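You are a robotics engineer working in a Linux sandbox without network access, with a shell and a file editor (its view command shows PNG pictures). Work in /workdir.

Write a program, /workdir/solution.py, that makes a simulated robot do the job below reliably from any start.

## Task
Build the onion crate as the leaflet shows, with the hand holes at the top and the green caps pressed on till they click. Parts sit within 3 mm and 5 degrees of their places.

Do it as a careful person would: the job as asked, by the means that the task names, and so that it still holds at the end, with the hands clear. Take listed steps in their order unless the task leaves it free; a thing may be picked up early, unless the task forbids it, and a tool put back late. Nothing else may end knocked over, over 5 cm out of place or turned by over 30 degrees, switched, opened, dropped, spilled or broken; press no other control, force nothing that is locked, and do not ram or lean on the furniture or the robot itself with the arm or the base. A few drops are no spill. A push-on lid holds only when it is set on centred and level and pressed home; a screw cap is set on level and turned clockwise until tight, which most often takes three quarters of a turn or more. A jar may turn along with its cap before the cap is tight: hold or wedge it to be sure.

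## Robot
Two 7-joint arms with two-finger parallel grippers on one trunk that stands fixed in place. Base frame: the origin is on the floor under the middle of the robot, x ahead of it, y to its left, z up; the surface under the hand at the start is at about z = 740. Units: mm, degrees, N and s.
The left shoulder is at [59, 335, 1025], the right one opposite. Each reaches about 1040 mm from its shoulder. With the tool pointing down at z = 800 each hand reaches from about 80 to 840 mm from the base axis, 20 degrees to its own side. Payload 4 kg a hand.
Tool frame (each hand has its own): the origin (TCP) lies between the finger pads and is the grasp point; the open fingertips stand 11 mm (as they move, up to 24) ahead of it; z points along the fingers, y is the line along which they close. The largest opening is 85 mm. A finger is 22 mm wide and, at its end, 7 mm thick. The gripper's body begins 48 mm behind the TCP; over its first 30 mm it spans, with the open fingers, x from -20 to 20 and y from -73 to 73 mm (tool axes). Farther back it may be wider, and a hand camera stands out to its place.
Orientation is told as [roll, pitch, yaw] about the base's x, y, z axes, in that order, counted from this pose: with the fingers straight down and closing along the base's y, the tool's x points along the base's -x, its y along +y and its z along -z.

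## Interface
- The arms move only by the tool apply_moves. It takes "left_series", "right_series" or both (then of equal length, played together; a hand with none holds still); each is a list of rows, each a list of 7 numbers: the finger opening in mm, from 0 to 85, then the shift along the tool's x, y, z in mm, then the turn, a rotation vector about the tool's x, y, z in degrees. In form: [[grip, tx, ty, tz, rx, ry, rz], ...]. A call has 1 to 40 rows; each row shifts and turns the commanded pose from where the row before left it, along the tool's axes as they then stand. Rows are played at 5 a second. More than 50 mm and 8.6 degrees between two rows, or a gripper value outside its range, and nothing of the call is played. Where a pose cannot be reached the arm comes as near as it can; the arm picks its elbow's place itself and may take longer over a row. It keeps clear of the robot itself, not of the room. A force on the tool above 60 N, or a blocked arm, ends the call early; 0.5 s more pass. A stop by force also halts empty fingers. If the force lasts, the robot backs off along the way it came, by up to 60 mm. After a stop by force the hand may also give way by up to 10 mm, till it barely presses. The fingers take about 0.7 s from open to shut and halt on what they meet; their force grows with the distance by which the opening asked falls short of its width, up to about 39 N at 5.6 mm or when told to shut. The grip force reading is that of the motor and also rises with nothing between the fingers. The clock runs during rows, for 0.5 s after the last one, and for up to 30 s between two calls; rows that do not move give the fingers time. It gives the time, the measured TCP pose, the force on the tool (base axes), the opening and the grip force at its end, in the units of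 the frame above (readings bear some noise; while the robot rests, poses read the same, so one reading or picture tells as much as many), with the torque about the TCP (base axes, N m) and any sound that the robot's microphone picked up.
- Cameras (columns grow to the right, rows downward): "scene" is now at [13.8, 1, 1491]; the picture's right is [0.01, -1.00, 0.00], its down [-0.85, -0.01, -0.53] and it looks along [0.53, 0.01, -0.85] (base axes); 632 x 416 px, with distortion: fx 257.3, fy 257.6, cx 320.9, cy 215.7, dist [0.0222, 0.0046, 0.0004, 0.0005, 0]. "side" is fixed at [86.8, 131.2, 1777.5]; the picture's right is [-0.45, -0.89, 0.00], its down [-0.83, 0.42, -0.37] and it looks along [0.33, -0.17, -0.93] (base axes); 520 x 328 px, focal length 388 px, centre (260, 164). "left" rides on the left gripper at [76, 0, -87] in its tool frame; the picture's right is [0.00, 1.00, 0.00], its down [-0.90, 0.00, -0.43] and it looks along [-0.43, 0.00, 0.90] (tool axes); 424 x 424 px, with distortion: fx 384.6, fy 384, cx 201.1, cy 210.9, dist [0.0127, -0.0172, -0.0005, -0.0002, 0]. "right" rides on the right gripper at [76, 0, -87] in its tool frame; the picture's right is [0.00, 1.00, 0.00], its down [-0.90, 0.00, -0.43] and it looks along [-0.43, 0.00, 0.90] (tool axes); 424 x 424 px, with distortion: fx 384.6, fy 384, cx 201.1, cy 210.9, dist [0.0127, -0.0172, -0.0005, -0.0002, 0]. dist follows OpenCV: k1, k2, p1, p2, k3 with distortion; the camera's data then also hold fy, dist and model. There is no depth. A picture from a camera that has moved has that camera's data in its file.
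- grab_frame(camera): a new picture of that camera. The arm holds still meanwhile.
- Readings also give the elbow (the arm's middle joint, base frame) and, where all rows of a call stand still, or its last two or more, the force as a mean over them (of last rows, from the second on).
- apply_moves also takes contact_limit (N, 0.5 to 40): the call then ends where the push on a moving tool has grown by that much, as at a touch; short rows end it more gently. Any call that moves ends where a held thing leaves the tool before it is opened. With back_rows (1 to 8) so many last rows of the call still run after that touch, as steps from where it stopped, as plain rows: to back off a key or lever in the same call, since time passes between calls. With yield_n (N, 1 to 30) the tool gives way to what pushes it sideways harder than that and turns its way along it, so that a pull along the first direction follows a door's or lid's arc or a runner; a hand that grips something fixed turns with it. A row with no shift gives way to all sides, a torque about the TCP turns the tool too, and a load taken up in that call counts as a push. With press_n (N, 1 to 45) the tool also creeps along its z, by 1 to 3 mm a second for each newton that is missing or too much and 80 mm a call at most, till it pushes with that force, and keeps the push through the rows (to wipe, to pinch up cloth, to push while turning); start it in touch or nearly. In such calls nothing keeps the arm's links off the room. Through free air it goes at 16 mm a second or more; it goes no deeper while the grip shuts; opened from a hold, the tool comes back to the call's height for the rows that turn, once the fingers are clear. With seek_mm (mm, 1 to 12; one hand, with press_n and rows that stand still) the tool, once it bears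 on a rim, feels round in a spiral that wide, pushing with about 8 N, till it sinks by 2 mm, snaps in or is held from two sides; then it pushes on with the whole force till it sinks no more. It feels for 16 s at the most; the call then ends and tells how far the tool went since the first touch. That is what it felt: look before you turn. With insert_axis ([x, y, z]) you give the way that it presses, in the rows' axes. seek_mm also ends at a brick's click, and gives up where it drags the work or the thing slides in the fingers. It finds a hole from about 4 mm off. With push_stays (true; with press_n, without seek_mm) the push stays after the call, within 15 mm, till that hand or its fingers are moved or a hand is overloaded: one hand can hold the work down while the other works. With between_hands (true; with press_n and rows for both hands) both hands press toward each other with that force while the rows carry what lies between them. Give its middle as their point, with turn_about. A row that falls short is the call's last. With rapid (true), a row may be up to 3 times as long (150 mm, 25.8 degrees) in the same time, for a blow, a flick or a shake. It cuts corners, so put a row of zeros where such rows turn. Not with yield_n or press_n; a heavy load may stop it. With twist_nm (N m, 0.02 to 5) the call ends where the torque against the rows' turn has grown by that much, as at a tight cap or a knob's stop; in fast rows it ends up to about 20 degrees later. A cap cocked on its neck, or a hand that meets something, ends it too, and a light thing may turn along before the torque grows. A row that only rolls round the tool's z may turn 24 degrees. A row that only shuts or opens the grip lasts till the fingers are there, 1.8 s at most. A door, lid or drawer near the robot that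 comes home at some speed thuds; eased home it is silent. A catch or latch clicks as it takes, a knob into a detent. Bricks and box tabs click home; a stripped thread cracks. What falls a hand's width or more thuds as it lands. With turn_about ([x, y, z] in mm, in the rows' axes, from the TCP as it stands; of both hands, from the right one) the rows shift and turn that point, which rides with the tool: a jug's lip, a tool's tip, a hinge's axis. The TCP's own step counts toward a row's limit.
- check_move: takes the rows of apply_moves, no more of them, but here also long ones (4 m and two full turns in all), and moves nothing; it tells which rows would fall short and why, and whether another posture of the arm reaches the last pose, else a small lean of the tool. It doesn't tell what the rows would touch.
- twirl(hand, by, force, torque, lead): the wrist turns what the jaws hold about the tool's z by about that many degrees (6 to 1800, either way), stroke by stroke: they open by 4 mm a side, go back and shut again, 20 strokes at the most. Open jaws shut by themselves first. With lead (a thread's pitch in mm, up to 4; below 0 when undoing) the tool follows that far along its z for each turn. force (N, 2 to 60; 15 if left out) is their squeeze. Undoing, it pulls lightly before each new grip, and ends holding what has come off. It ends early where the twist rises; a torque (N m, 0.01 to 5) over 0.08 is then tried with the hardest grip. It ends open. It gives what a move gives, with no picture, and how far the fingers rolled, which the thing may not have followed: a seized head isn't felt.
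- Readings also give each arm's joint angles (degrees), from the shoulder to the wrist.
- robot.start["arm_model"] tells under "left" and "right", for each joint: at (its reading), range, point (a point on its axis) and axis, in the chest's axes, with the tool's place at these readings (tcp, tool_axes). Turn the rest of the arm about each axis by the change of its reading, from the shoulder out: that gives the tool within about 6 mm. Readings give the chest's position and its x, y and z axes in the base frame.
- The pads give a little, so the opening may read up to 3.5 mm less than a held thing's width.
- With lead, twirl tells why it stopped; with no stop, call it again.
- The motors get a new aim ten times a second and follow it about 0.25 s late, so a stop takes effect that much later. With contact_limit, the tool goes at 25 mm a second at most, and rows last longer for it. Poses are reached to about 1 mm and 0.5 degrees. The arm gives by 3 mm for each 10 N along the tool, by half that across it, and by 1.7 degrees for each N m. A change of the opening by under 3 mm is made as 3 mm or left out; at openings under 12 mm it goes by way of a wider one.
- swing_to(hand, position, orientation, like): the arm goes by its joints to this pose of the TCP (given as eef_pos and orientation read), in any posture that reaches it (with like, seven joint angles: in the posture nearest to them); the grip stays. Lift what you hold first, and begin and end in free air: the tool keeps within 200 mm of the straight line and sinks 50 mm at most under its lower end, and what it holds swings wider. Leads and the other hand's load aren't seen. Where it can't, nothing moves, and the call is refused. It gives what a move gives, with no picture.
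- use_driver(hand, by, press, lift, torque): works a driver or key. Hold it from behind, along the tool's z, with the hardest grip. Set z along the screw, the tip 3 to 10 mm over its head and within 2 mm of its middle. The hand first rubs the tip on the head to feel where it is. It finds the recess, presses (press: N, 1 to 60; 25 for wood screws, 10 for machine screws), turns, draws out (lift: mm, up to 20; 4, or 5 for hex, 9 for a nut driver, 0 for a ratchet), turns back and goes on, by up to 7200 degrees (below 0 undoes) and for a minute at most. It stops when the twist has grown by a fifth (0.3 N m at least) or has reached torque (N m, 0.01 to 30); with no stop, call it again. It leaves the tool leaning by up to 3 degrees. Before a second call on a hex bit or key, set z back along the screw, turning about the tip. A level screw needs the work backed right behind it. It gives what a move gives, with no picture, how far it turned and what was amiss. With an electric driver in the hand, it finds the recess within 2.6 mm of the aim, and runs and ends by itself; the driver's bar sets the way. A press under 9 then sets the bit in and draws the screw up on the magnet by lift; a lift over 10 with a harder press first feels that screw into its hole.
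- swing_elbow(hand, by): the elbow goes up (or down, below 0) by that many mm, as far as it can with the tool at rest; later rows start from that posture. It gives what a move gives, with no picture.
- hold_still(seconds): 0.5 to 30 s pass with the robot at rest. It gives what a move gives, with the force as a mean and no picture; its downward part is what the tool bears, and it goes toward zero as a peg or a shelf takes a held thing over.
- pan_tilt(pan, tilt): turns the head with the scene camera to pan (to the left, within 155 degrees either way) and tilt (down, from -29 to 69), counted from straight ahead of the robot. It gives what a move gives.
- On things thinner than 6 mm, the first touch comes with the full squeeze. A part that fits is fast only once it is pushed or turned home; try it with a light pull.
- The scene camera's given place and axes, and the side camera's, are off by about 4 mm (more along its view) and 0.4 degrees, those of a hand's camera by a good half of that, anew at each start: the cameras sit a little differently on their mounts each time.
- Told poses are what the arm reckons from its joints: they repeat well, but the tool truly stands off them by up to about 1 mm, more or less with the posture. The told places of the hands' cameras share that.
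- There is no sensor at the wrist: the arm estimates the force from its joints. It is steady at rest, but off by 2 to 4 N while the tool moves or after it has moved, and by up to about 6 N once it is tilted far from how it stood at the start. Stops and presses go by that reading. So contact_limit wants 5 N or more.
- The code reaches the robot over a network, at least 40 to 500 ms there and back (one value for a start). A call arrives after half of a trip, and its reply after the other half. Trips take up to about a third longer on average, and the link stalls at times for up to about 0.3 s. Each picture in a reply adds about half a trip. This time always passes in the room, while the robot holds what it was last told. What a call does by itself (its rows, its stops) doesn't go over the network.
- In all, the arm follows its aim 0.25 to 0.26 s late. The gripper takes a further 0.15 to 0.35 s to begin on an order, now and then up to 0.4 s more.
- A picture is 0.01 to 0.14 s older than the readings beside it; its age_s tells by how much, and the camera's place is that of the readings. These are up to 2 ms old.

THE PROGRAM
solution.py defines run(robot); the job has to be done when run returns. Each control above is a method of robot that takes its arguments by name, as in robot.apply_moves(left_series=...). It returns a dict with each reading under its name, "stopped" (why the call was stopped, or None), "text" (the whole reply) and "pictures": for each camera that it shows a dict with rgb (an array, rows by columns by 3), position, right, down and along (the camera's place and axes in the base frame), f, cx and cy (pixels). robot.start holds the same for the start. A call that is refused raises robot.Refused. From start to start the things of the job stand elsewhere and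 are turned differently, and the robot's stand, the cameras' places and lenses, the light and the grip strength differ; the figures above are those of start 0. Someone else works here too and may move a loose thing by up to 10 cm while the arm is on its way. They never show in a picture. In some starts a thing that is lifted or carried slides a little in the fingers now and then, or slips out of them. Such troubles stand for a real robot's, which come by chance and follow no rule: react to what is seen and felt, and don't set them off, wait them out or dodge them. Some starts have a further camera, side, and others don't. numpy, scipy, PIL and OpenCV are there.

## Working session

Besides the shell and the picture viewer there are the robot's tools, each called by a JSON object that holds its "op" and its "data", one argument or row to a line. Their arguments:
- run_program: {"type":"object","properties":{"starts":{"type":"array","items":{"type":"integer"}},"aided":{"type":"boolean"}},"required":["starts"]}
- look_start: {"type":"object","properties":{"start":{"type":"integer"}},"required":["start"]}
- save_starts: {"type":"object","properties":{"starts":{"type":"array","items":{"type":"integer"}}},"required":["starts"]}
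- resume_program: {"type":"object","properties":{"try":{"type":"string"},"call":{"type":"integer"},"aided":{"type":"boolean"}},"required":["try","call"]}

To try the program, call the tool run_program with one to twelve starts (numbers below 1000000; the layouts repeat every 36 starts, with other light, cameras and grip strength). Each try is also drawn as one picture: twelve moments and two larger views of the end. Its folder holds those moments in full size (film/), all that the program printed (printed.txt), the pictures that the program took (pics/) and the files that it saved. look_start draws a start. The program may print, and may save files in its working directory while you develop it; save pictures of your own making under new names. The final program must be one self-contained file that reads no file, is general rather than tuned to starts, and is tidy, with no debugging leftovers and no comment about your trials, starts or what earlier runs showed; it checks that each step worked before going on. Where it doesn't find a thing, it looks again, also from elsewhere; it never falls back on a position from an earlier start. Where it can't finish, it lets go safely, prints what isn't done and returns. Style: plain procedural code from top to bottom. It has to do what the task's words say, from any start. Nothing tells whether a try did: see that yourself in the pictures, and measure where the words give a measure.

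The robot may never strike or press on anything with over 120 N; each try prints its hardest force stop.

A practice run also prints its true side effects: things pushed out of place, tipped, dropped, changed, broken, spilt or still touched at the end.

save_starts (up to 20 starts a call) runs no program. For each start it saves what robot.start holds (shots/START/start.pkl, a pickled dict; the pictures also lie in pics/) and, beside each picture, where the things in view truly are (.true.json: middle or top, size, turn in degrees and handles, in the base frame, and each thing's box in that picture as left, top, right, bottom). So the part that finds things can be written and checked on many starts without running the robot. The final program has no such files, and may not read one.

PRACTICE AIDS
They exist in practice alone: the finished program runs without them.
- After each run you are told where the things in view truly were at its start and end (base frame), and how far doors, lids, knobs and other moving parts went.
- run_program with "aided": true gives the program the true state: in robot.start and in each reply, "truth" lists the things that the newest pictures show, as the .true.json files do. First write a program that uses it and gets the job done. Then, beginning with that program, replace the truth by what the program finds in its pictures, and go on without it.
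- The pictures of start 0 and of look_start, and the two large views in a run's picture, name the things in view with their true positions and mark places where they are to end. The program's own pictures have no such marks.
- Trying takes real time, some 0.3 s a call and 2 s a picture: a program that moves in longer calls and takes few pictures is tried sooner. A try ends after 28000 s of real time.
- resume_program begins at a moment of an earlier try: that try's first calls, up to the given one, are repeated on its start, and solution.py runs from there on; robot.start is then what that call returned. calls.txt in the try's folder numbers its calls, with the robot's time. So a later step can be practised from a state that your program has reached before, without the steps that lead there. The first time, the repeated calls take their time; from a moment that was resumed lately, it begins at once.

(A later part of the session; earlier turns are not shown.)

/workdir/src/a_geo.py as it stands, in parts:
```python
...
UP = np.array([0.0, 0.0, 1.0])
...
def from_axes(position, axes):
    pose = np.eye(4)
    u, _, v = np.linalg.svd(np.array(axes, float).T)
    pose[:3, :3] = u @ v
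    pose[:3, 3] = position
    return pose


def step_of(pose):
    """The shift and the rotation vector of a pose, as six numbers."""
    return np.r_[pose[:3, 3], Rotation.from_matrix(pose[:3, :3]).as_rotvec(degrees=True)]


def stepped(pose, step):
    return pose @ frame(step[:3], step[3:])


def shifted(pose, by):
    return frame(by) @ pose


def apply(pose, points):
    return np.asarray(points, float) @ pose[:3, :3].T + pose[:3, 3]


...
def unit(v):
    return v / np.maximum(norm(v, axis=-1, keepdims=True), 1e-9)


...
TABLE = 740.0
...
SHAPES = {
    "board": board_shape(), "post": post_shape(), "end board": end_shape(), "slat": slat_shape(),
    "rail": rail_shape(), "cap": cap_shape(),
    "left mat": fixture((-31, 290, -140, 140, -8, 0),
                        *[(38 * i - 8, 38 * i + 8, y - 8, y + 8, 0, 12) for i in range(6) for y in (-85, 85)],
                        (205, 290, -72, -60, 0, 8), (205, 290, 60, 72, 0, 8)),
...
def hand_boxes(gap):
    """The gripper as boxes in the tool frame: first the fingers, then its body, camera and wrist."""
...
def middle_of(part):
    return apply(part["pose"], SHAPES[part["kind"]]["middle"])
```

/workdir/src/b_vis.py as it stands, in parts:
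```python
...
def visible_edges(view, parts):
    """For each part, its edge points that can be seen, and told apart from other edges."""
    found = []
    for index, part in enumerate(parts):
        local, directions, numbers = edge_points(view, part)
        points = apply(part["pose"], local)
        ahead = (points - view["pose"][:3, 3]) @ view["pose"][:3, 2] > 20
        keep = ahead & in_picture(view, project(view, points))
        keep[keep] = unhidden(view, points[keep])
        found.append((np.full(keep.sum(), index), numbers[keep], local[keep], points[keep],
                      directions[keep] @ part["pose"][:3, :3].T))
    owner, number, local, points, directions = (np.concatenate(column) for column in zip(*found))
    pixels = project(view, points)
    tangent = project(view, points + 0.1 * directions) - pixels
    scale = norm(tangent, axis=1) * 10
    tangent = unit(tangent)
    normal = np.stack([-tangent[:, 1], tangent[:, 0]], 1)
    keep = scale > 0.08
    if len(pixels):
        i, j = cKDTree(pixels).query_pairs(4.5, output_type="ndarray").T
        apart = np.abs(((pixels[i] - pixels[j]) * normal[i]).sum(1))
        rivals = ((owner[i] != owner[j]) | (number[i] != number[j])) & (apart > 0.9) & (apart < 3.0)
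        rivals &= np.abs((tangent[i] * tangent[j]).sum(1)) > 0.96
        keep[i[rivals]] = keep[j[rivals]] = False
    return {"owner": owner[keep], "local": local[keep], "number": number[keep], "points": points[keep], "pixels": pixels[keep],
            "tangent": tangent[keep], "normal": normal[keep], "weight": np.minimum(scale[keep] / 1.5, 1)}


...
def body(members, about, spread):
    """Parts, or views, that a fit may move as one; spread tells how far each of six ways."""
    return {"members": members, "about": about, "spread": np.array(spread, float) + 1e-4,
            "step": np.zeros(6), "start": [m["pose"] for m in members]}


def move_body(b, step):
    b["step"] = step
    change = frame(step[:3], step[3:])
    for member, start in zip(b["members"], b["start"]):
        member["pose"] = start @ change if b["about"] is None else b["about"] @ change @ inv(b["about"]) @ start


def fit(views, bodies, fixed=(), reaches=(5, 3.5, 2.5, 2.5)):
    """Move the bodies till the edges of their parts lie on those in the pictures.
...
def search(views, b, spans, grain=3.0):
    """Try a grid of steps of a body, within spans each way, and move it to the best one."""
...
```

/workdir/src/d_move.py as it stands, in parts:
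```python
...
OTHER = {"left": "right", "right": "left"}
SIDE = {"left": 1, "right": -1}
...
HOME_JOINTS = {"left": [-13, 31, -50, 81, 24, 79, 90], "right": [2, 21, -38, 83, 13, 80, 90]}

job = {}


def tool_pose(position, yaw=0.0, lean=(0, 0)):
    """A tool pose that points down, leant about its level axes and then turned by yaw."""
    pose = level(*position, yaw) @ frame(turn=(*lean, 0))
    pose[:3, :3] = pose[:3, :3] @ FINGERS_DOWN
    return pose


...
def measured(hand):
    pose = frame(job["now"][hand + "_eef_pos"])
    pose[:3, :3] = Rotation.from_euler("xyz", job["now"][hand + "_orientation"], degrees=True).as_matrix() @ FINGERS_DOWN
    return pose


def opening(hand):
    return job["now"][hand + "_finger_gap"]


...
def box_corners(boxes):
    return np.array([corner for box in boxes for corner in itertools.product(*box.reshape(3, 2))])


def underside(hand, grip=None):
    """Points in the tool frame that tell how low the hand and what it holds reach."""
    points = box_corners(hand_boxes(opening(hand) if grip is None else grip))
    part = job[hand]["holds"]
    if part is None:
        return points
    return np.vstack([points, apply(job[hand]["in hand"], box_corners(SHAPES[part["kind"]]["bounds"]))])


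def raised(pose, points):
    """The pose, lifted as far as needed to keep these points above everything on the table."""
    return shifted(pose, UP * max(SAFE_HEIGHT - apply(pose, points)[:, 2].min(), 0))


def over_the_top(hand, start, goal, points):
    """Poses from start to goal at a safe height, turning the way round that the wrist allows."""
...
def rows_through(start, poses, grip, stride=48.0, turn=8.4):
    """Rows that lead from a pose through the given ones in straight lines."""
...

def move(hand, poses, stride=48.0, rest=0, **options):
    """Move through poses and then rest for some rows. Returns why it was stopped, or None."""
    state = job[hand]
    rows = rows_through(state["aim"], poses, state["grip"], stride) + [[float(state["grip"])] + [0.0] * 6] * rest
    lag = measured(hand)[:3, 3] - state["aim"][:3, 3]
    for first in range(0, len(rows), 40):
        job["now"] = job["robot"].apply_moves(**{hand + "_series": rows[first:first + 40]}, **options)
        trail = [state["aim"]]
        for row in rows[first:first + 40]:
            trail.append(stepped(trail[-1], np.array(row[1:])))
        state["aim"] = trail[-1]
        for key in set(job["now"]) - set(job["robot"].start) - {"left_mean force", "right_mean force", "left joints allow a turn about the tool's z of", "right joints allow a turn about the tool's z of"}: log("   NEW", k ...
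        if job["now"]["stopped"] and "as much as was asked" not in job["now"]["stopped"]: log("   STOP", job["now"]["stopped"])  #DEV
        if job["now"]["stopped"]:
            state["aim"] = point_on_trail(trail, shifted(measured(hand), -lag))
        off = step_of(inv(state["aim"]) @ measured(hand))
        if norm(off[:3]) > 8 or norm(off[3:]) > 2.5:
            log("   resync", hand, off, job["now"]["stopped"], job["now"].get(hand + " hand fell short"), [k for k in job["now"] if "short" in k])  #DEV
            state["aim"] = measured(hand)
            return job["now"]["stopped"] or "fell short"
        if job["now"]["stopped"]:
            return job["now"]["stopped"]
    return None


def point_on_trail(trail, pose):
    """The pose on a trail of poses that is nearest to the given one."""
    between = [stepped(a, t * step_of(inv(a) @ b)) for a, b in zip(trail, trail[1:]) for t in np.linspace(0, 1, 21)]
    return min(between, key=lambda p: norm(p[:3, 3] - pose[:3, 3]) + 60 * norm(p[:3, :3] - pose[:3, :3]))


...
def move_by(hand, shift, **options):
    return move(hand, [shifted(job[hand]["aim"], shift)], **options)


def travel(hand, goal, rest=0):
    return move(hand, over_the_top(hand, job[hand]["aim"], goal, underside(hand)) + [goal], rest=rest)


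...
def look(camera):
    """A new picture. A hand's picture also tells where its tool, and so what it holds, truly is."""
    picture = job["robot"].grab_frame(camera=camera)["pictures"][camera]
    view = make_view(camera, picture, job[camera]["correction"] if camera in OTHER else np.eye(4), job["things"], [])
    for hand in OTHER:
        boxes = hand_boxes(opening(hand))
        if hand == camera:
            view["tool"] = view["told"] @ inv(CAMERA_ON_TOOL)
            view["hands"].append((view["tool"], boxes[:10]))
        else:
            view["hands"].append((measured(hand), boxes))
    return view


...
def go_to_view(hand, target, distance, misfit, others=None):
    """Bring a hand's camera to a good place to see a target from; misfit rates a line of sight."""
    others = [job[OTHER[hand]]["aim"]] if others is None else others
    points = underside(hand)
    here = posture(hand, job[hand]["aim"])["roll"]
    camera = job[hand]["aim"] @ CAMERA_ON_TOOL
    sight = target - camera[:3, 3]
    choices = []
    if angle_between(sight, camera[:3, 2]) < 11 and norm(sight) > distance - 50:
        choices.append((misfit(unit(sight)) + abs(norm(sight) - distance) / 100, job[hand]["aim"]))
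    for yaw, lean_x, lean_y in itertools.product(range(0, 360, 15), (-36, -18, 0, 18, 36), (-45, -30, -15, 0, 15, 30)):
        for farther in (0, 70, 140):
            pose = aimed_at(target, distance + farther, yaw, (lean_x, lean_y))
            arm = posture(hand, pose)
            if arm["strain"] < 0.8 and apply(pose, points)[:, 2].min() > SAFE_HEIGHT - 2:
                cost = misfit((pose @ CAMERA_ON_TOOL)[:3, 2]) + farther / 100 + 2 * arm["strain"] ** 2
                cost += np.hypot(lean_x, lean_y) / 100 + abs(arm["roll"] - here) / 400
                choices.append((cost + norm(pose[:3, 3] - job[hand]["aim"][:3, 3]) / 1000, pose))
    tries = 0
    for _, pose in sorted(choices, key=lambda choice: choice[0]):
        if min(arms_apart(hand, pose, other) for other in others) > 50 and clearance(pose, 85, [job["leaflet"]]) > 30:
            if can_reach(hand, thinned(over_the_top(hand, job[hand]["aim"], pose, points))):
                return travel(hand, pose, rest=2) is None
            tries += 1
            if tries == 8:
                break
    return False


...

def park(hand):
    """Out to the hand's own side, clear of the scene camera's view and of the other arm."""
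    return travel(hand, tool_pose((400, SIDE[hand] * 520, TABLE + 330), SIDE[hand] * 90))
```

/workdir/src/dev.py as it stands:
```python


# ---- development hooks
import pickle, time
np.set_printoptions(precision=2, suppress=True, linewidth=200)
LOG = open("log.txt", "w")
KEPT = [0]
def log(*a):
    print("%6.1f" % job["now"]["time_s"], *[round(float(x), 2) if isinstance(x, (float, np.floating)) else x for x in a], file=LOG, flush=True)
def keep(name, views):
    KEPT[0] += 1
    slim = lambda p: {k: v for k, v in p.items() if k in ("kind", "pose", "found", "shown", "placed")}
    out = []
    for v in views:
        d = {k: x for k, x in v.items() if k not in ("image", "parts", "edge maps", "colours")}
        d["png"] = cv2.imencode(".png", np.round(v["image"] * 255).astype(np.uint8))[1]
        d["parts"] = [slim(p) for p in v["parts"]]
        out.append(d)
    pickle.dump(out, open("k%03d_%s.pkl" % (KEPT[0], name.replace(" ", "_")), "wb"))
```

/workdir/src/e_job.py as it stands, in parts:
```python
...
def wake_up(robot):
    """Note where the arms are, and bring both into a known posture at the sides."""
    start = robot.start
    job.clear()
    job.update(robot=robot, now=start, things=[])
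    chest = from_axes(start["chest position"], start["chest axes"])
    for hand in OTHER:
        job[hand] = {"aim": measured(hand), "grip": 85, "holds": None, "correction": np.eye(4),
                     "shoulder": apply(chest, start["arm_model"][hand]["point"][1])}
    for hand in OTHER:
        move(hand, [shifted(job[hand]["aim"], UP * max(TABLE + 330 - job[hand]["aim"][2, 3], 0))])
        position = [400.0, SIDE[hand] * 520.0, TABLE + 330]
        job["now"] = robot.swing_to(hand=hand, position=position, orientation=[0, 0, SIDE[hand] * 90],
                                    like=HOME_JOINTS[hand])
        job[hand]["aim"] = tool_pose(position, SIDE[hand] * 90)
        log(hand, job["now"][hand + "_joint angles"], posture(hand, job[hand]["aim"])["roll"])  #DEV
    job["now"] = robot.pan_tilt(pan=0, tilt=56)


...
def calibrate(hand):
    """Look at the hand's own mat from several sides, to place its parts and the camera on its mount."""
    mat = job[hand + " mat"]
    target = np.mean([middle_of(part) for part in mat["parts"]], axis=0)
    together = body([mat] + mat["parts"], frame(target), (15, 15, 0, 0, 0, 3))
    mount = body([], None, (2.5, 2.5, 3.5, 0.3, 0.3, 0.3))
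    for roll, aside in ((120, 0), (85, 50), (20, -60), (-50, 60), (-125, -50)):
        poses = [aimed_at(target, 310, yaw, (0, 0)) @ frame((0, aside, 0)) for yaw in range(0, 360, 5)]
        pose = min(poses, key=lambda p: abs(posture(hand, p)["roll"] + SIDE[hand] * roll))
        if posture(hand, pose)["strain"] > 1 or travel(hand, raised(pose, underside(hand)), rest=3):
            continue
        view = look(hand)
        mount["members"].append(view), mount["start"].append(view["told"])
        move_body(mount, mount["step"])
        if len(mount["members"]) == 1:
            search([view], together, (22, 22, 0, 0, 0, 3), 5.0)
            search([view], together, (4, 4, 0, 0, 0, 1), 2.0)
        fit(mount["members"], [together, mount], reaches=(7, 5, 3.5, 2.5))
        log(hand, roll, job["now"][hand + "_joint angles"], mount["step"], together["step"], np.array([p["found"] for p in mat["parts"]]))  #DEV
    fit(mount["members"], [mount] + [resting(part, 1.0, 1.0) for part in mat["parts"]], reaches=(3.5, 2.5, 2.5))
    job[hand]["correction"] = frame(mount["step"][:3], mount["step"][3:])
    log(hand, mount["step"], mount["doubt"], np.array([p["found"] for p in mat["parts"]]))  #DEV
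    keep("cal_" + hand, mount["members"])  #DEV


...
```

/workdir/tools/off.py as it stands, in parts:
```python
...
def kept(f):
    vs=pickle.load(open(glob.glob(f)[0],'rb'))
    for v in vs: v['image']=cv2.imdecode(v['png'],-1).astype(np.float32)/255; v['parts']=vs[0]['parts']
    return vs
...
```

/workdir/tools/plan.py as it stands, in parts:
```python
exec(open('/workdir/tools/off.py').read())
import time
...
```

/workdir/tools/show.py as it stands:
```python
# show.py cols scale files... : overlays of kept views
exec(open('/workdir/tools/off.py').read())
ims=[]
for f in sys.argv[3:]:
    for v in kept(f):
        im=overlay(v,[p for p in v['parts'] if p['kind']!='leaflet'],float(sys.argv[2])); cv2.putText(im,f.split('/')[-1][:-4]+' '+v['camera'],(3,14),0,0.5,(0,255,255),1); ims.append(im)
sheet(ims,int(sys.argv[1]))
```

View /workdir/view/a.png

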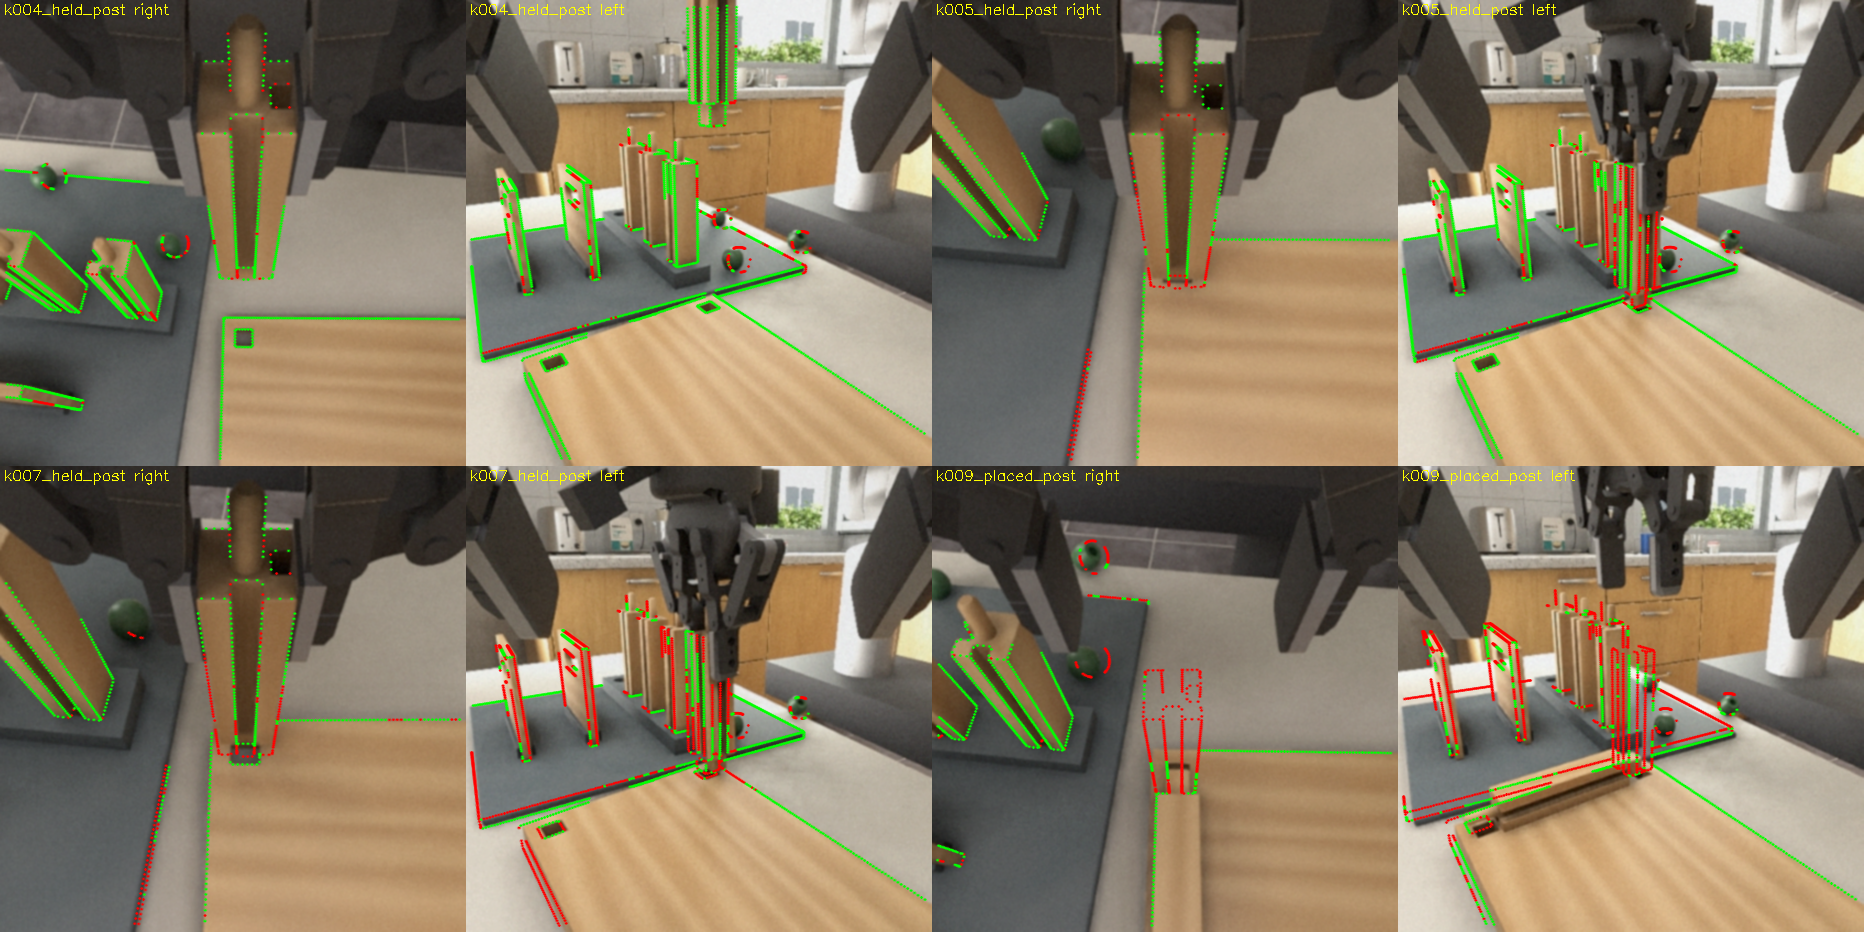

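```bash
cd /workdir && python3 tools/show.py 4 1.1 runs/012_start0/k018* runs/012_start0/k019* runs/012_start0/k022* runs/012_start0/k023*
```

```text
(no output)
```

View /workdir/view/a.png

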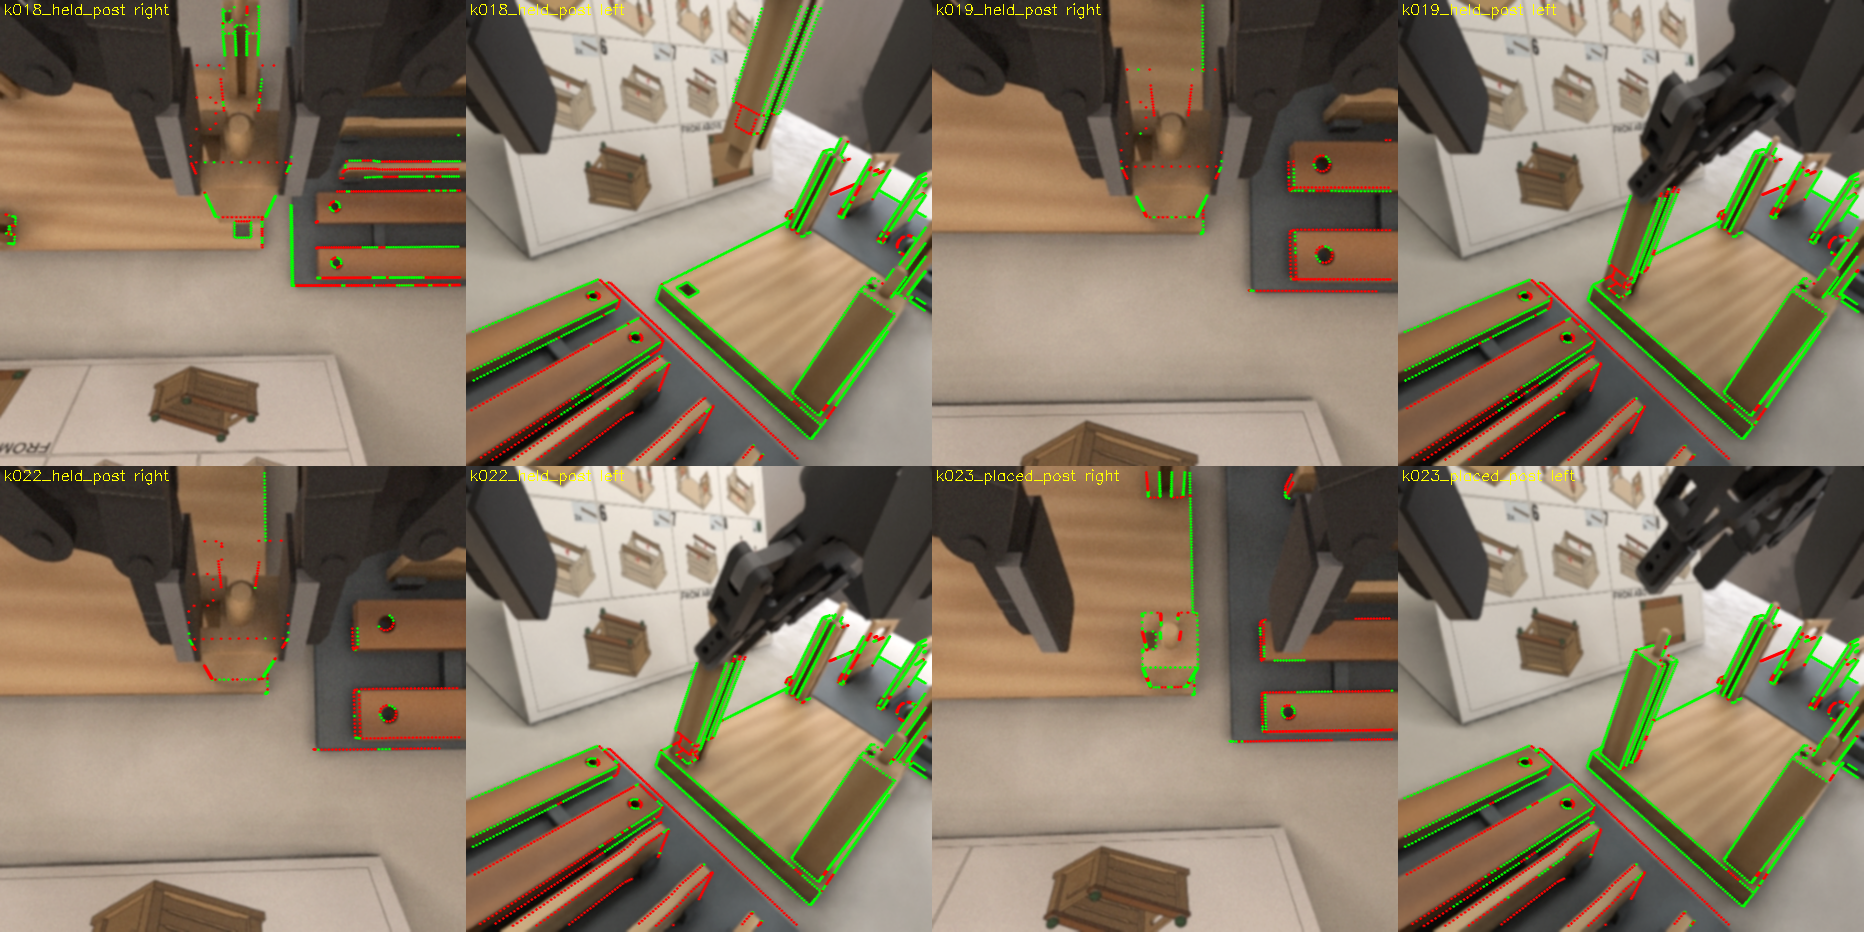

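```bash
cd /workdir && ls runs/012_start6 | grep -v '^k' ; ls runs/012_start6/pics | head -5; ls runs/012_start6/pics | wc -l; du -sh runs; df -h . | tail -1; python3 -c "
import json,glob
f=glob.glob('shots/3/pics/*scene.true.json')[0]
d=json.load(open(f))
print({k:v for k,v in d.items() if k!='things'})
seen=set()
for t in d['things']:
    if t['name'] not in seen or 'cap' in t['name']: print(t)
    seen.add(t['name'])
"; cat runs/012_start6/printed.txt | head
```

```text
calls.txt
film
film.png
log.txt
pics
printed.txt
solution.py
000_left.json
000_left.png
000_right.json
000_right.png
000_scene.json
380
383M	runs
/dev/vda        252G  1.9G   80G   3% /
{'time_s': 0.0}
{'name': 'bottom board', 'centre': [545.0, 76.0, 749.0], 'size': [244.0, 164.0, 18.0], 'yaw': -88.0, 'tilt': 0, 'foot_top_z': [740.0, 758.0], 'box': [280, 177, 356, 224]}
{'name': 'slat', 'centre': [363.0, 392.0, 765.0], 'size': [197.0, 7.0, 34.0], 'yaw': -94.0, 'tilt': 0, 'foot_top_z': [748.0, 782.0], 'box': [177, 226, 243, 244]}
{'name': 'top rail', 'centre': [585.0, 375.0, 761.0], 'size': [240.0, 26.0, 10.0], 'yaw': -94.0, 'tilt': 0, 'foot_top_z': [756.0, 766.0], 'box': [202, 171, 270, 189]}
{'name': 'corner post', 'centre': [465.0, -115.0, 820.0], 'size': [24.0, 24.0, 140.0], 'yaw': -92.0, 'tilt': 0, 'foot_top_z': [750.0, 890.0], 'box': [373, 199, 388, 226]}
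{'name': 'end board', 'centre': [542.0, -213.0, 799.0], 'size': [117.0, 7.0, 102.0], 'yaw': -92.0, 'tilt': 0, 'foot_top_z': [748.0, 850.0], 'box': [388, 187, 435, 210]}
{'name': 'ball cap', 'centre': [389.0, -16.0, 752.0], 'size': [24.0, 24.0, 23.0], 'yaw': 36.0, 'tilt': 106, 'foot_top_z': [734.0, 769.0], 'box': [339, 239, 347, 247]}
```

```bash
cd /workdir && cat > tools/t_held.py <<'EOF'
exec(open('/workdir/tools/off.py').read())
import time
def locate(views,part,tool,prior):
    crate_ps=[views[0]['parts'][0]]+[p for p in views[0]['parts'] if p.get('placed')]
    part['pose']=tool@prior
    views[1]['pose']=views[1]['pose']
    y=tool[:3,1]; down=unit(y*y[2]-UP)
    about=from_axes(apply(tool,(0,0,5)),[np.cross(y,down),y,down])
    sp=(1,0.5,1,0.4,1,0.4)
    b=body([part],about,sp); fit(views,[b],reaches=(2.5,2.5)); r=[(b['step'],part['found'],part['shown'])]
    part['pose']=tool@prior
    t=time.time(); b=body([part],about,sp); move_body(b,np.array([0,0,8.,0,0,0])); sc=search(views,b,(9,0,20,0,12,0),4.0); s=b['step']
    b=body([part],stepped(about,s),(2,0.5,2,0.4,2,0.4)); fit(views,[b],reaches=(4,3,2.5,2.5))
    print('   near',r[0][0],'%.2f %d'%r[0][1:],'| wide',step_of(inv(about)@part['pose']@inv(tool@prior)@about),'%.2f %d sc %.2f t %.1f'%(part['found'],part['shown'],sc,time.time()-t))
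for run in sys.argv[1:]:
    prior=None
    for f in sorted(glob.glob(run+'/k*.pkl')):
        if 'take' in f: prior=None
        if 'held' not in f: continue
        views=kept(f); tool=views[0]['tool']; kind=f.split('held_')[1][:-4].replace('_',' ')
        part=min([p for p in views[0]['parts'] if p['kind']==kind and not p.get('placed')],key=lambda p:norm(middle_of(p)-tool[:3,3]))
        if prior is None: prior=inv(tool)@part['pose']
        print(f.split('/')[-1],end=''); locate(views,part,tool,prior)
EOF
python3 tools/t_held.py runs/012_start7 runs/012_start0
```

```text
k004_held_post.pkl   near [ 0.01  0.02 -0.06  0.01 -0.01 -0.09] 0.92 424 | wide [-0.02  0.02  0.01  0.01  0.01 -0.08] 0.92 424 sc 0.67 t 0.8
k005_held_post.pkl   near [-1.42 -0.05  1.75 -0.06  0.1  -0.07] 0.88 403 | wide [-1.56 -0.05  1.96 -0.04  0.25 -0.04] 0.88 403 sc 0.68 t 0.8
k006_held_post.pkl   near [-1.07 -0.03  1.35 -0.    0.21  0.05] 0.92 401 | wide [-1.17 -0.02  1.5  -0.01  0.28  0.05] 0.93 400 sc 0.68 t 0.6
k007_held_post.pkl   near [-2.15 -0.    2.13 -0.03 -0.37 -0.02] 0.82 397 | wide [-2.74  0.14  2.84  0.03  0.12  0.14] 0.80 398 sc 0.67 t 0.8
k008_held_post.pkl   near [ 1.01 -0.02 -0.76 -0.05  0.79  0.3 ] 0.66 456 | wide [-3.44  0.1   3.41 -0.15 -0.2   0.11] 0.76 397 sc 0.67 t 0.7
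k004_held_post.pkl   near [ 0.01  0.01 -0.01 -0.   -0.01 -0.02] 0.91 388 | wide [ 0.01 -0.   -0.01 -0.01 -0.01 -0.01] 0.91 389 sc 0.64 t 0.6
k005_held_post.pkl   near [-0.17  0.    0.17  0.01  0.16  0.2 ] 0.91 322 | wide [-0.4  -0.01 -0.01  0.01  0.36  0.27] 0.92 316 sc 0.66 t 0.8
k006_held_post.pkl   near [-0.13 -0.01  0.18 -0.    0.14  0.16] 0.91 324 | wide [-0.38 -0.04 -0.02 -0.02  0.35  0.26] 0.92 315 sc 0.66 t 0.6
k009_held_post.pkl   near [ 0.01 -0.01 -0.01 -0.   -0.01  0.06] 0.90 383 | wide [-0.01 -0.01  0.03  0.    0.02  0.06] 0.90 380 sc 0.63 t 0.6
k010_held_post.pkl   near [ 0.11  0.03 -0.06 -0.    0.03  0.13] 0.87 326 | wide [ 0.12  0.03 -0.06 -0.    0.03  0.13] 0.87 327 sc 0.68 t 0.7
k013_held_post.pkl   near [ 0.   -0.   -0.02 -0.02 -0.1   0.  ] 0.79 187 | wide [ 0.01 -0.   -0.02 -0.02 -0.12  0.01] 0.78 186 sc 0.63 t 0.5
k014_held_post.pkl   near [-0.05 -0.02  0.3  -0.02  0.09  0.01] 0.81 188 | wide [-0.08 -0.01  0.38 -0.02  0.13  0.01] 0.82 188 sc 0.52 t 0.6
k015_held_post.pkl   near [-0.12 -0.02  0.53 -0.02  0.19  0.  ] 0.82 189 | wide [-0.17 -0.01  0.66 -0.02  0.23 -0.02] 0.82 187 sc 0.53 t 0.8
k018_held_post.pkl   near [ 0.02 -0.09 -0.36 -0.1  -0.01  0.02] 0.72 275 | wide [-0.03  0.55 26.33  0.2  -0.27 -0.1 ] 0.90 325 sc 0.68 t 0.6
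k019_held_post.pkl   near [ 0.62  0.28 -0.02 -0.16 -0.4  -0.12] 0.61 241 | wide [ 0.51  0.61 26.61 -0.   -0.64 -0.11] 0.83 254 sc 0.60 t 0.5
k020_held_post.pkl   near [ 0.49  0.31 -0.05 -0.28 -0.63 -0.17] 0.61 242 | wide [ 0.45  0.65 25.8  -0.2  -0.87 -0.13] 0.80 253 sc 0.62 t 0.5
k021_held_post.pkl   near [ 0.86  0.48  0.2  -0.39 -1.21 -0.13] 0.64 242 | wide [ 0.74  0.72 26.03 -0.52 -1.37 -0.12] 0.82 254 sc 0.62 t 0.6
k022_held_post.pkl   near [ 0.85  0.42 -0.07 -0.57 -1.75 -0.15] 0.62 241 | wide [ 0.94  0.69 25.32 -0.61 -2.44 -0.15] 0.85 254 sc 0.62 t 0.5
```

```bash
cd /workdir && sed -n 108,123p runs/012_start0/calls.txt; ls runs/012_start0/film; ls tools
```

```text
108 207.9 s grab_frame
109 208.4 s grab_frame
110 212.1 s apply_moves
111 212.8 s check_move
112 218.0 s apply_moves
113 218.4 s check_move
114 220.0 s apply_moves
115 220.3 s grab_frame
116 222.6 s apply_moves
117 225.2 s apply_moves
118 227.4 s apply_moves
119 228.9 s apply_moves
120 233.3 s apply_moves
121 233.7 s grab_frame
122 234.1 s grab_frame
123 237.9 s apply_moves
00_0s.png
01_17s.png
02_42s.png
03_54s.png
04_70s.png
05_90s.png
06_112s.png
07_135s.png
08_164s.png
09_183s.png
10_218s.png
11_259s.png
base.py
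build.sh
cal.py
grid.py
mont.py
off.py
plan.py
show.py
summ.py
t_held.py
vis.py
```

```bash
cd /workdir && cat > solution.py <<'EOF'
import numpy as np
from scipy.spatial.transform import Rotation
def run(robot):
    s=robot.start
    R=Rotation.from_euler("xyz", s["right_orientation"], degrees=True).as_matrix()@np.diag([-1.,1,-1])
    up=R.T@np.array([0,0,1.])
    def rep(r):
        t=[x for x in robot.grab_frame(camera="right").get("truth",[]) if x["name"]=="corner post"]
        p=np.array(r["right_eef_pos"])
        t=min(t,key=lambda x:np.linalg.norm(np.array(x["centre"])-p)) if t else None
        print(r["time_s"],p,r["right_finger_gap"],r["right_grasp_force"],r["right_ft_force"],r["stopped"],t and (t["centre"],t["tilt"],round(p[2]-t["centre"][2],1)))
    rep(s)
    rep(robot.apply_moves(right_series=[[0,*(up*8),0,0,0]]*3))
    for k in range(3):
        rep(robot.apply_moves(right_series=[[0,*(up*45),0,0,0]]))
    for k in range(4):
        rep(robot.apply_moves(right_series=[[0,0,40,0,0,0,0]]*2+[[0,0,-40,0,0,0,0]]*2))
    print(s["text"])
EOF
```

```text
(no output)
```

{"op": "resume_program", "data": {
  "try": "012_start0",
  "call": 118,
  "aided": true
}}

```text
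start 0: the program ran to its end; ended at 243 s after 17 calls; force stops 0; side effects: crate post2 is still touched; picture: runs/013_start0/film.png
truly, at the start (base frame, mm): bottom board middle [535.0, 30.0, 749.0], turned -90.0 degrees; slat middle [360.0, 320.0, 765.0], turned -90.0 degrees; slat middle [398.0, 320.0, 765.0], turned -90.0 degrees; slat middle [436.0, 320.0, 765.0], turned -90.0 degrees; slat middle [474.0, 320.0, 765.0], turned -90.0 degrees; slat middle [512.0, 320.0, 765.0], turned -90.0 degrees; slat middle [550.0, 320.0, 765.0], turned -90.0 degrees; top rail middle [582.0, 320.0, 761.0], turned -90.0 degrees; top rail middle [630.0, 320.0, 761.0], turned -90.0 degrees; corner post middle [446.0, -158.0, 820.0], turned -91.0 degrees; corner post middle [445.0, -222.0, 820.0], turned -91.0 degrees; corner post middle [443.0, -286.0, 820.0], turned -91.0 degrees; corner post middle [442.0, -350.0, 820.0], turned -91.0 degrees; end board middle [524.0, -256.0, 799.0], turned -91.0 degrees; end board middle [589.0, -257.0, 799.0], turned -91.0 degrees; ball cap middle [380.0, -130.0, 759.0], turned -152.0 degrees
truly, at the end (base frame, mm): bottom board middle [535.0, 30.0, 749.0], turned -90.0 degrees; slat middle [360.0, 320.0, 765.0], turned -90.0 degrees; slat middle [398.0, 320.0, 765.0], turned -90.0 degrees; slat middle [436.0, 320.0, 765.0], turned -90.0 degrees; slat middle [474.0, 320.0, 765.0], turned -90.0 degrees; slat middle [512.0, 320.0, 765.0], turned -90.0 degrees; slat middle [550.0, 320.0, 765.0], turned -90.0 degrees; top rail middle [582.0, 320.0, 761.0], turned -90.0 degrees; top rail middle [630.0, 320.0, 761.0], turned -90.0 degrees; corner post middle [470.0, -75.0, 812.0], turned 1.0 degrees;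 corner post middle [470.0, 135.0, 812.0], turned -90.0 degrees; corner post middle [444.0, -285.0, 956.0], turned -91.0 degrees; corner post middle [600.0, -75.0, 812.0], turned 90.0 degrees; end board middle [524.0, -256.0, 799.0], turned -91.0 degrees; end board middle [589.0, -257.0, 799.0], turned -91.0 degrees; ball cap middle [380.0, -130.0, 759.0], turned -152.0 degrees
227.4 [ 443.5 -287.7  861.1] 23.9 38.8 [-1.0, 2.1, 2.4] None ([443.0, -286.0, 820.0], 0, np.float64(41.1))
229.4 [ 443.2 -287.6  884.4] 23.9 38.5 [-1.1, 1.6, -0.5] None ([443.0, -286.0, 843.0], 0, np.float64(41.4))
230.9 [ 443.2 -287.4  928.9] 23.9 14.7 [-1.8, 0.1, -0.7] None ([443.0, -284.0, 867.0], 1, np.float64(61.9))
232.4 [ 443.1 -287.8  974.5] 23.9 38.1 [-0.7, 0.9, -0.3] None ([443.0, -285.0, 911.0], 1, np.float64(63.5))
233.9 [ 443.2 -287.7 1019.3] 23.9 39.1 [-0.4, 1.0, 0.4] None ([444.0, -284.0, 956.0], 1, np.float64(63.3))
235.9 [ 443.7 -287.3 1018.9] 23.9 38.8 [1.3, 1.0, 1.4] None ([444.0, -284.0, 956.0], 1, np.float64(62.9))
238.1 [ 444.1 -287.8 1019. ] 23.9 38.7 [-0.5, 2.5, 1.5] None ([444.0, -285.0, 956.0], 1, np.float64(63.0))
240.2 [ 444.  -287.8 1019.7] 23.9 38.6 [0.2, 0.7, 0.3] None ([444.0, -284.0, 956.0], 1, np.float64(63.7))
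242.3 [ 443.8 -287.4 1019.4] 23.9 38.8 [-1.6, 2.9, 1.5] None ([444.0, -284.0, 956.0], 1, np.float64(63.4))
time_s: 227.4
left_eef_pos: [522.9, 297.4, 966.0]
left_orientation: [-20.4, -29.5, -39.5]
left_ft_force: [1.3, -0.8, -1.5]
left_mean force: [1.31, -0.85, -1.45]
left_ft_torque: [0.01, 0.16, -0.06]
left_finger_gap: 85.3
left_grasp_force: 0.1
left_joint angles: [122.2, -83.3, 62.9, 100.3, 60.8, 83.7, 175.2]
left_elbow: [290.0, 677.9, 1079.0]
right_eef_pos: [443.5, -287.7, 861.1]
right_orientation: [0.3, 20.0, -91.4]
right_ft_force: [-1.0, 2.1, 2.4]
right_mean force: [-0.91, 2.11, 2.43]
right_ft_torque: [-0.48, -0.26, 0.14]
right_finger_gap: 23.9
right_grasp_force: 38.8
right_joint angles: [-40.7, 35.2, -44.5, 113.9, 6.0, 39.4, 85.8]
right_elbow: [236.0, -491.0, 1371.1]
right joints allow a turn about the tool's z of: [330.0, -150.0]
chest position: [0.1, 0.2, 1024.6]
chest axes: [[1.0, 0.0, 0.0], [0.0, 1.0, 0.0], [0.0, 0.0, 1.0]]
head pan, tilt: [0.0, 56.0]
```

```bash
cd /workdir
python3 - <<'EOF'
import re
p='/workdir/src/d_move.py'
s=open(p).read()
s=s.replace('''job = {}

''','''job = {}


class Setback(Exception):
    """A step has not worked and must be started afresh."""

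''',1)
a=s.index('def move(hand, poses'); b=s.index('def point_on_trail')
s=s[:a]+'''def is_astray(hand):
    off = step_of(inv(job[hand]["aim"]) @ measured(hand))
    return norm(off[:3]) > 5 or norm(off[3:]) > 2


def is_holding(hand):
    return abs(opening(hand) - job[hand]["width"] + 0.5) < 3


def move(hand, poses, stride=48.0, rest=0, **options):
    """Move through poses and then rest for some rows. Returns whether the hand got there."""
    state = job[hand]
    rows = rows_through(state["aim"], poses, state["grip"], stride) + [[float(state["grip"])] + [0.0] * 6] * rest
    lag = measured(hand)[:3, 3] - state["aim"][:3, 3]
    for first in range(0, len(rows), 40):
        reply = job["now"] = job["robot"].apply_moves(**{hand + "_series": rows[first:first + 40]}, **options)
        job["heard"] += str(reply.get("heard", ""))
        trail = [state["aim"]]
        for row in rows[first:first + 40]:
            trail.append(stepped(trail[-1], np.array(row[1:])))
        arrived = not reply["stopped"]
        state["aim"] = trail[-1] if arrived else point_on_trail(trail, shifted(measured(hand), -lag))
        note_reply(hand)  #DEV
        if is_astray(hand) and (not options or any("out of reach" in key for key in reply)):
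            job["now"] = job["robot"].hold_still(seconds=0.8)
            if is_astray(hand):
                log("   resync", hand, step_of(inv(state["aim"]) @ measured(hand)))  #DEV
                state["aim"], arrived = measured(hand), False
        if state["holds"] is not None and not is_holding(hand):
            raise Setback(f"the {state['holds']['kind']} slipped from the fingers")
        if not arrived:
            return False
    return True


'''+s[b:]
s=s.replace('''def travel(hand, goal, rest=0):
    return move(hand, over_the_top(hand, job[hand]["aim"], goal, underside(hand)) + [goal], rest=rest)
''','''def rise(hand):
    """Straight up, till the hand and what it holds are above everything on the table."""
    return move(hand, [raised(job[hand]["aim"], underside(hand))], rest=2)


def park(hand):
    """Out to the hand's own side, clear of the scene camera's view and of the other arm."""
    position, yaw = [400.0, SIDE[hand] * 520.0, TABLE + 340], SIDE[hand] * 90
    arrived = move(hand, over_the_top(hand, job[hand]["aim"], tool_pose(position, yaw), underside(hand)))
    if not arrived or np.abs(np.subtract(job["now"][hand + "_joint angles"], job[hand]["home"])).max() > 50:
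        swing_home(hand)


def swing_home(hand):
    """By the joints to the place at the side, in the posture from which the wrist turns freely."""
    position, yaw = [400.0, SIDE[hand] * 520.0, TABLE + 340], SIDE[hand] * 90
    move_by(hand, UP * max(position[2] - job[hand]["aim"][2, 3], 0))
    job["now"] = job["robot"].swing_to(hand=hand, position=position, orientation=[0, 0, yaw], like=HOME_JOINTS[hand])
    job[hand].update(aim=tool_pose(position, yaw), home=job["now"][hand + "_joint angles"])
    log("   home", hand, job["now"][hand + "_joint angles"])  #DEV


def travel(hand, goal, rest=0):
    """To a pose, over the top of everything; if the arm sticks on the way, anew from the side."""
    for last_try in (False, True):
        if move(hand, over_the_top(hand, job[hand]["aim"], goal, underside(hand)) + [goal], rest=rest):
            return True
        if not last_try:
            park(hand)
    return False
''')
s=s.replace('''                return travel(hand, pose, rest=2) is None
''','''                return travel(hand, pose, rest=2)
''')
s=s[:s.index('def park(hand):\n    """Out to the hand\'s own side, clear of the scene camera\'s view and of the other arm."""\n    return travel')].rstrip('\n')+'\n\n\n'
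s=s.replace('''    return np.vstack([points, apply(job[hand]["in hand"], box_corners(SHAPES[part["kind"]]["bounds"]))])
''','''    return np.vstack([points, load_points(part["kind"], job[hand]["in hand"])])
''')
s=s.replace('''def underside(hand, grip=None):
    """Points in the tool frame that tell how low the hand and what it holds reach."""
    points = box_corners(hand_boxes(opening(hand) if grip is None else grip))
''','''def load_points(kind, in_hand):
    """The corners of a held part in the tool frame, with room for it to slide a little."""
    return apply(in_hand, box_corners(SHAPES[kind]["bounds"])) + (0, 0, 12)


def underside(hand):
    """Points in the tool frame that tell how low the hand and what it holds reach."""
    points = box_corners(hand_boxes(opening(hand)))
''')
open(p,'w').write(s)

p='/workdir/src/b_vis.py'
s=open(p).read()
s=s.replace('''"local": local[keep], "number": number[keep], "points"''','''"points"''')
s+='''def locate(views, members, about, spread, spans, doubtful=0.93):
    """Fit parts where they are thought to be and, if in doubt, where a search puts them; keep the better."""
    near = body(members, about, spread)
    fit(views, [near], reaches=(3, 2.5))
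    scores = [(part["found"], part["shown"]) for part in members]
    if share_found(members) < doubtful:
        before = share_found(members)
        wide = body(members, stepped(about, near["step"]), spread)
        search(views, wide, spans, 4.0)
        fit(views, [body(members, stepped(wide["about"], wide["step"]), 2 * np.array(spread))], reaches=(5, 3.5, 2.5, 2.5))
        if share_found(members) < before + 0.04:
            move_body(near, near["step"])
            for part, score in zip(members, scores):
                part["found"], part["shown"] = score
    return share_found(members)


def share_found(parts):
    return sum(part["found"] * part["shown"] for part in parts) / max(sum(part["shown"] for part in parts), 1)


'''
open(p,'w').write(s)

p='/workdir/src/e_job.py'
s=open(p).read()
a=s.index('    for hand in OTHER:\n        move(hand, [shifted(job[hand]["aim"], UP * max(TABLE + 330'); b=s.index('    job["now"] = robot.pan_tilt')
s=s[:a]+'    for hand in OTHER:\n        swing_home(hand)\n'+s[b:]
s=s.replace('job.update(robot=robot, now=start, things=[])','job.update(robot=robot, now=start, things=[], heard="")')
s=s.replace('''["strain"] > 1 or travel(hand''','''["strain"] > 1 or not travel(hand''')
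open(p,'w').write(s)

open('/workdir/src/dev.py','a').write('''
def note_reply(hand):
    r = job["now"]
    for key in set(r) - set(job["robot"].start):
        if not any(w in key for w in ("mean force", "joints allow", "stopped in row", "truth")): log("   NEW", key, str(r[key])[:150])
    if r["stopped"] and "as much as was asked" not in r["stopped"]: log("   STOP", r["stopped"][:200])
def truth_near(kind, point, reply=None):
    name = {"post": "corner post", "rail": "top rail", "cap": "ball cap", "board": "bottom board"}.get(kind, kind)
    t = [x for x in job.get("truth", []) if x["name"] == name]
    if not t: return None
    t = min(t, key=lambda x: norm(np.array(x["centre"]) - point))
    return np.array(t["centre"]) - point, t["yaw"], t["tilt"]
''')
EOF
sed -i 's|    picture = job\["robot"\].grab_frame(camera=camera)\["pictures"\]\[camera\]|    reply = job["robot"].grab_frame(camera=camera)\n    job["truth"] = reply.get("truth", [])  #DEV\n    picture = reply["pictures"][camera]|' src/d_move.py; grep -n "number" src/b_vis.py | head -20
```

```text
86:    points, directions, numbers = SHAPES[part["kind"]]["edges"]
92:        return np.vstack([points, more]), np.vstack([directions, ways]), np.r_[numbers, 500 + extra]
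95:        return np.vstack([points, more]), np.vstack([directions, ways]), np.r_[numbers, np.full(len(more), 500)]
96:    return points, directions, numbers
103:        local, directions, numbers = edge_points(view, part)
108:        found.append((np.full(keep.sum(), index), numbers[keep], local[keep], points[keep],
110:    owner, number, local, points, directions = (np.concatenate(column) for column in zip(*found))
120:        rivals = ((owner[i] != owner[j]) | (number[i] != number[j])) & (apart > 0.9) & (apart < 3.0)
147:    """How the pixels of points move with the six numbers of a step of the frame that carries them."""
```

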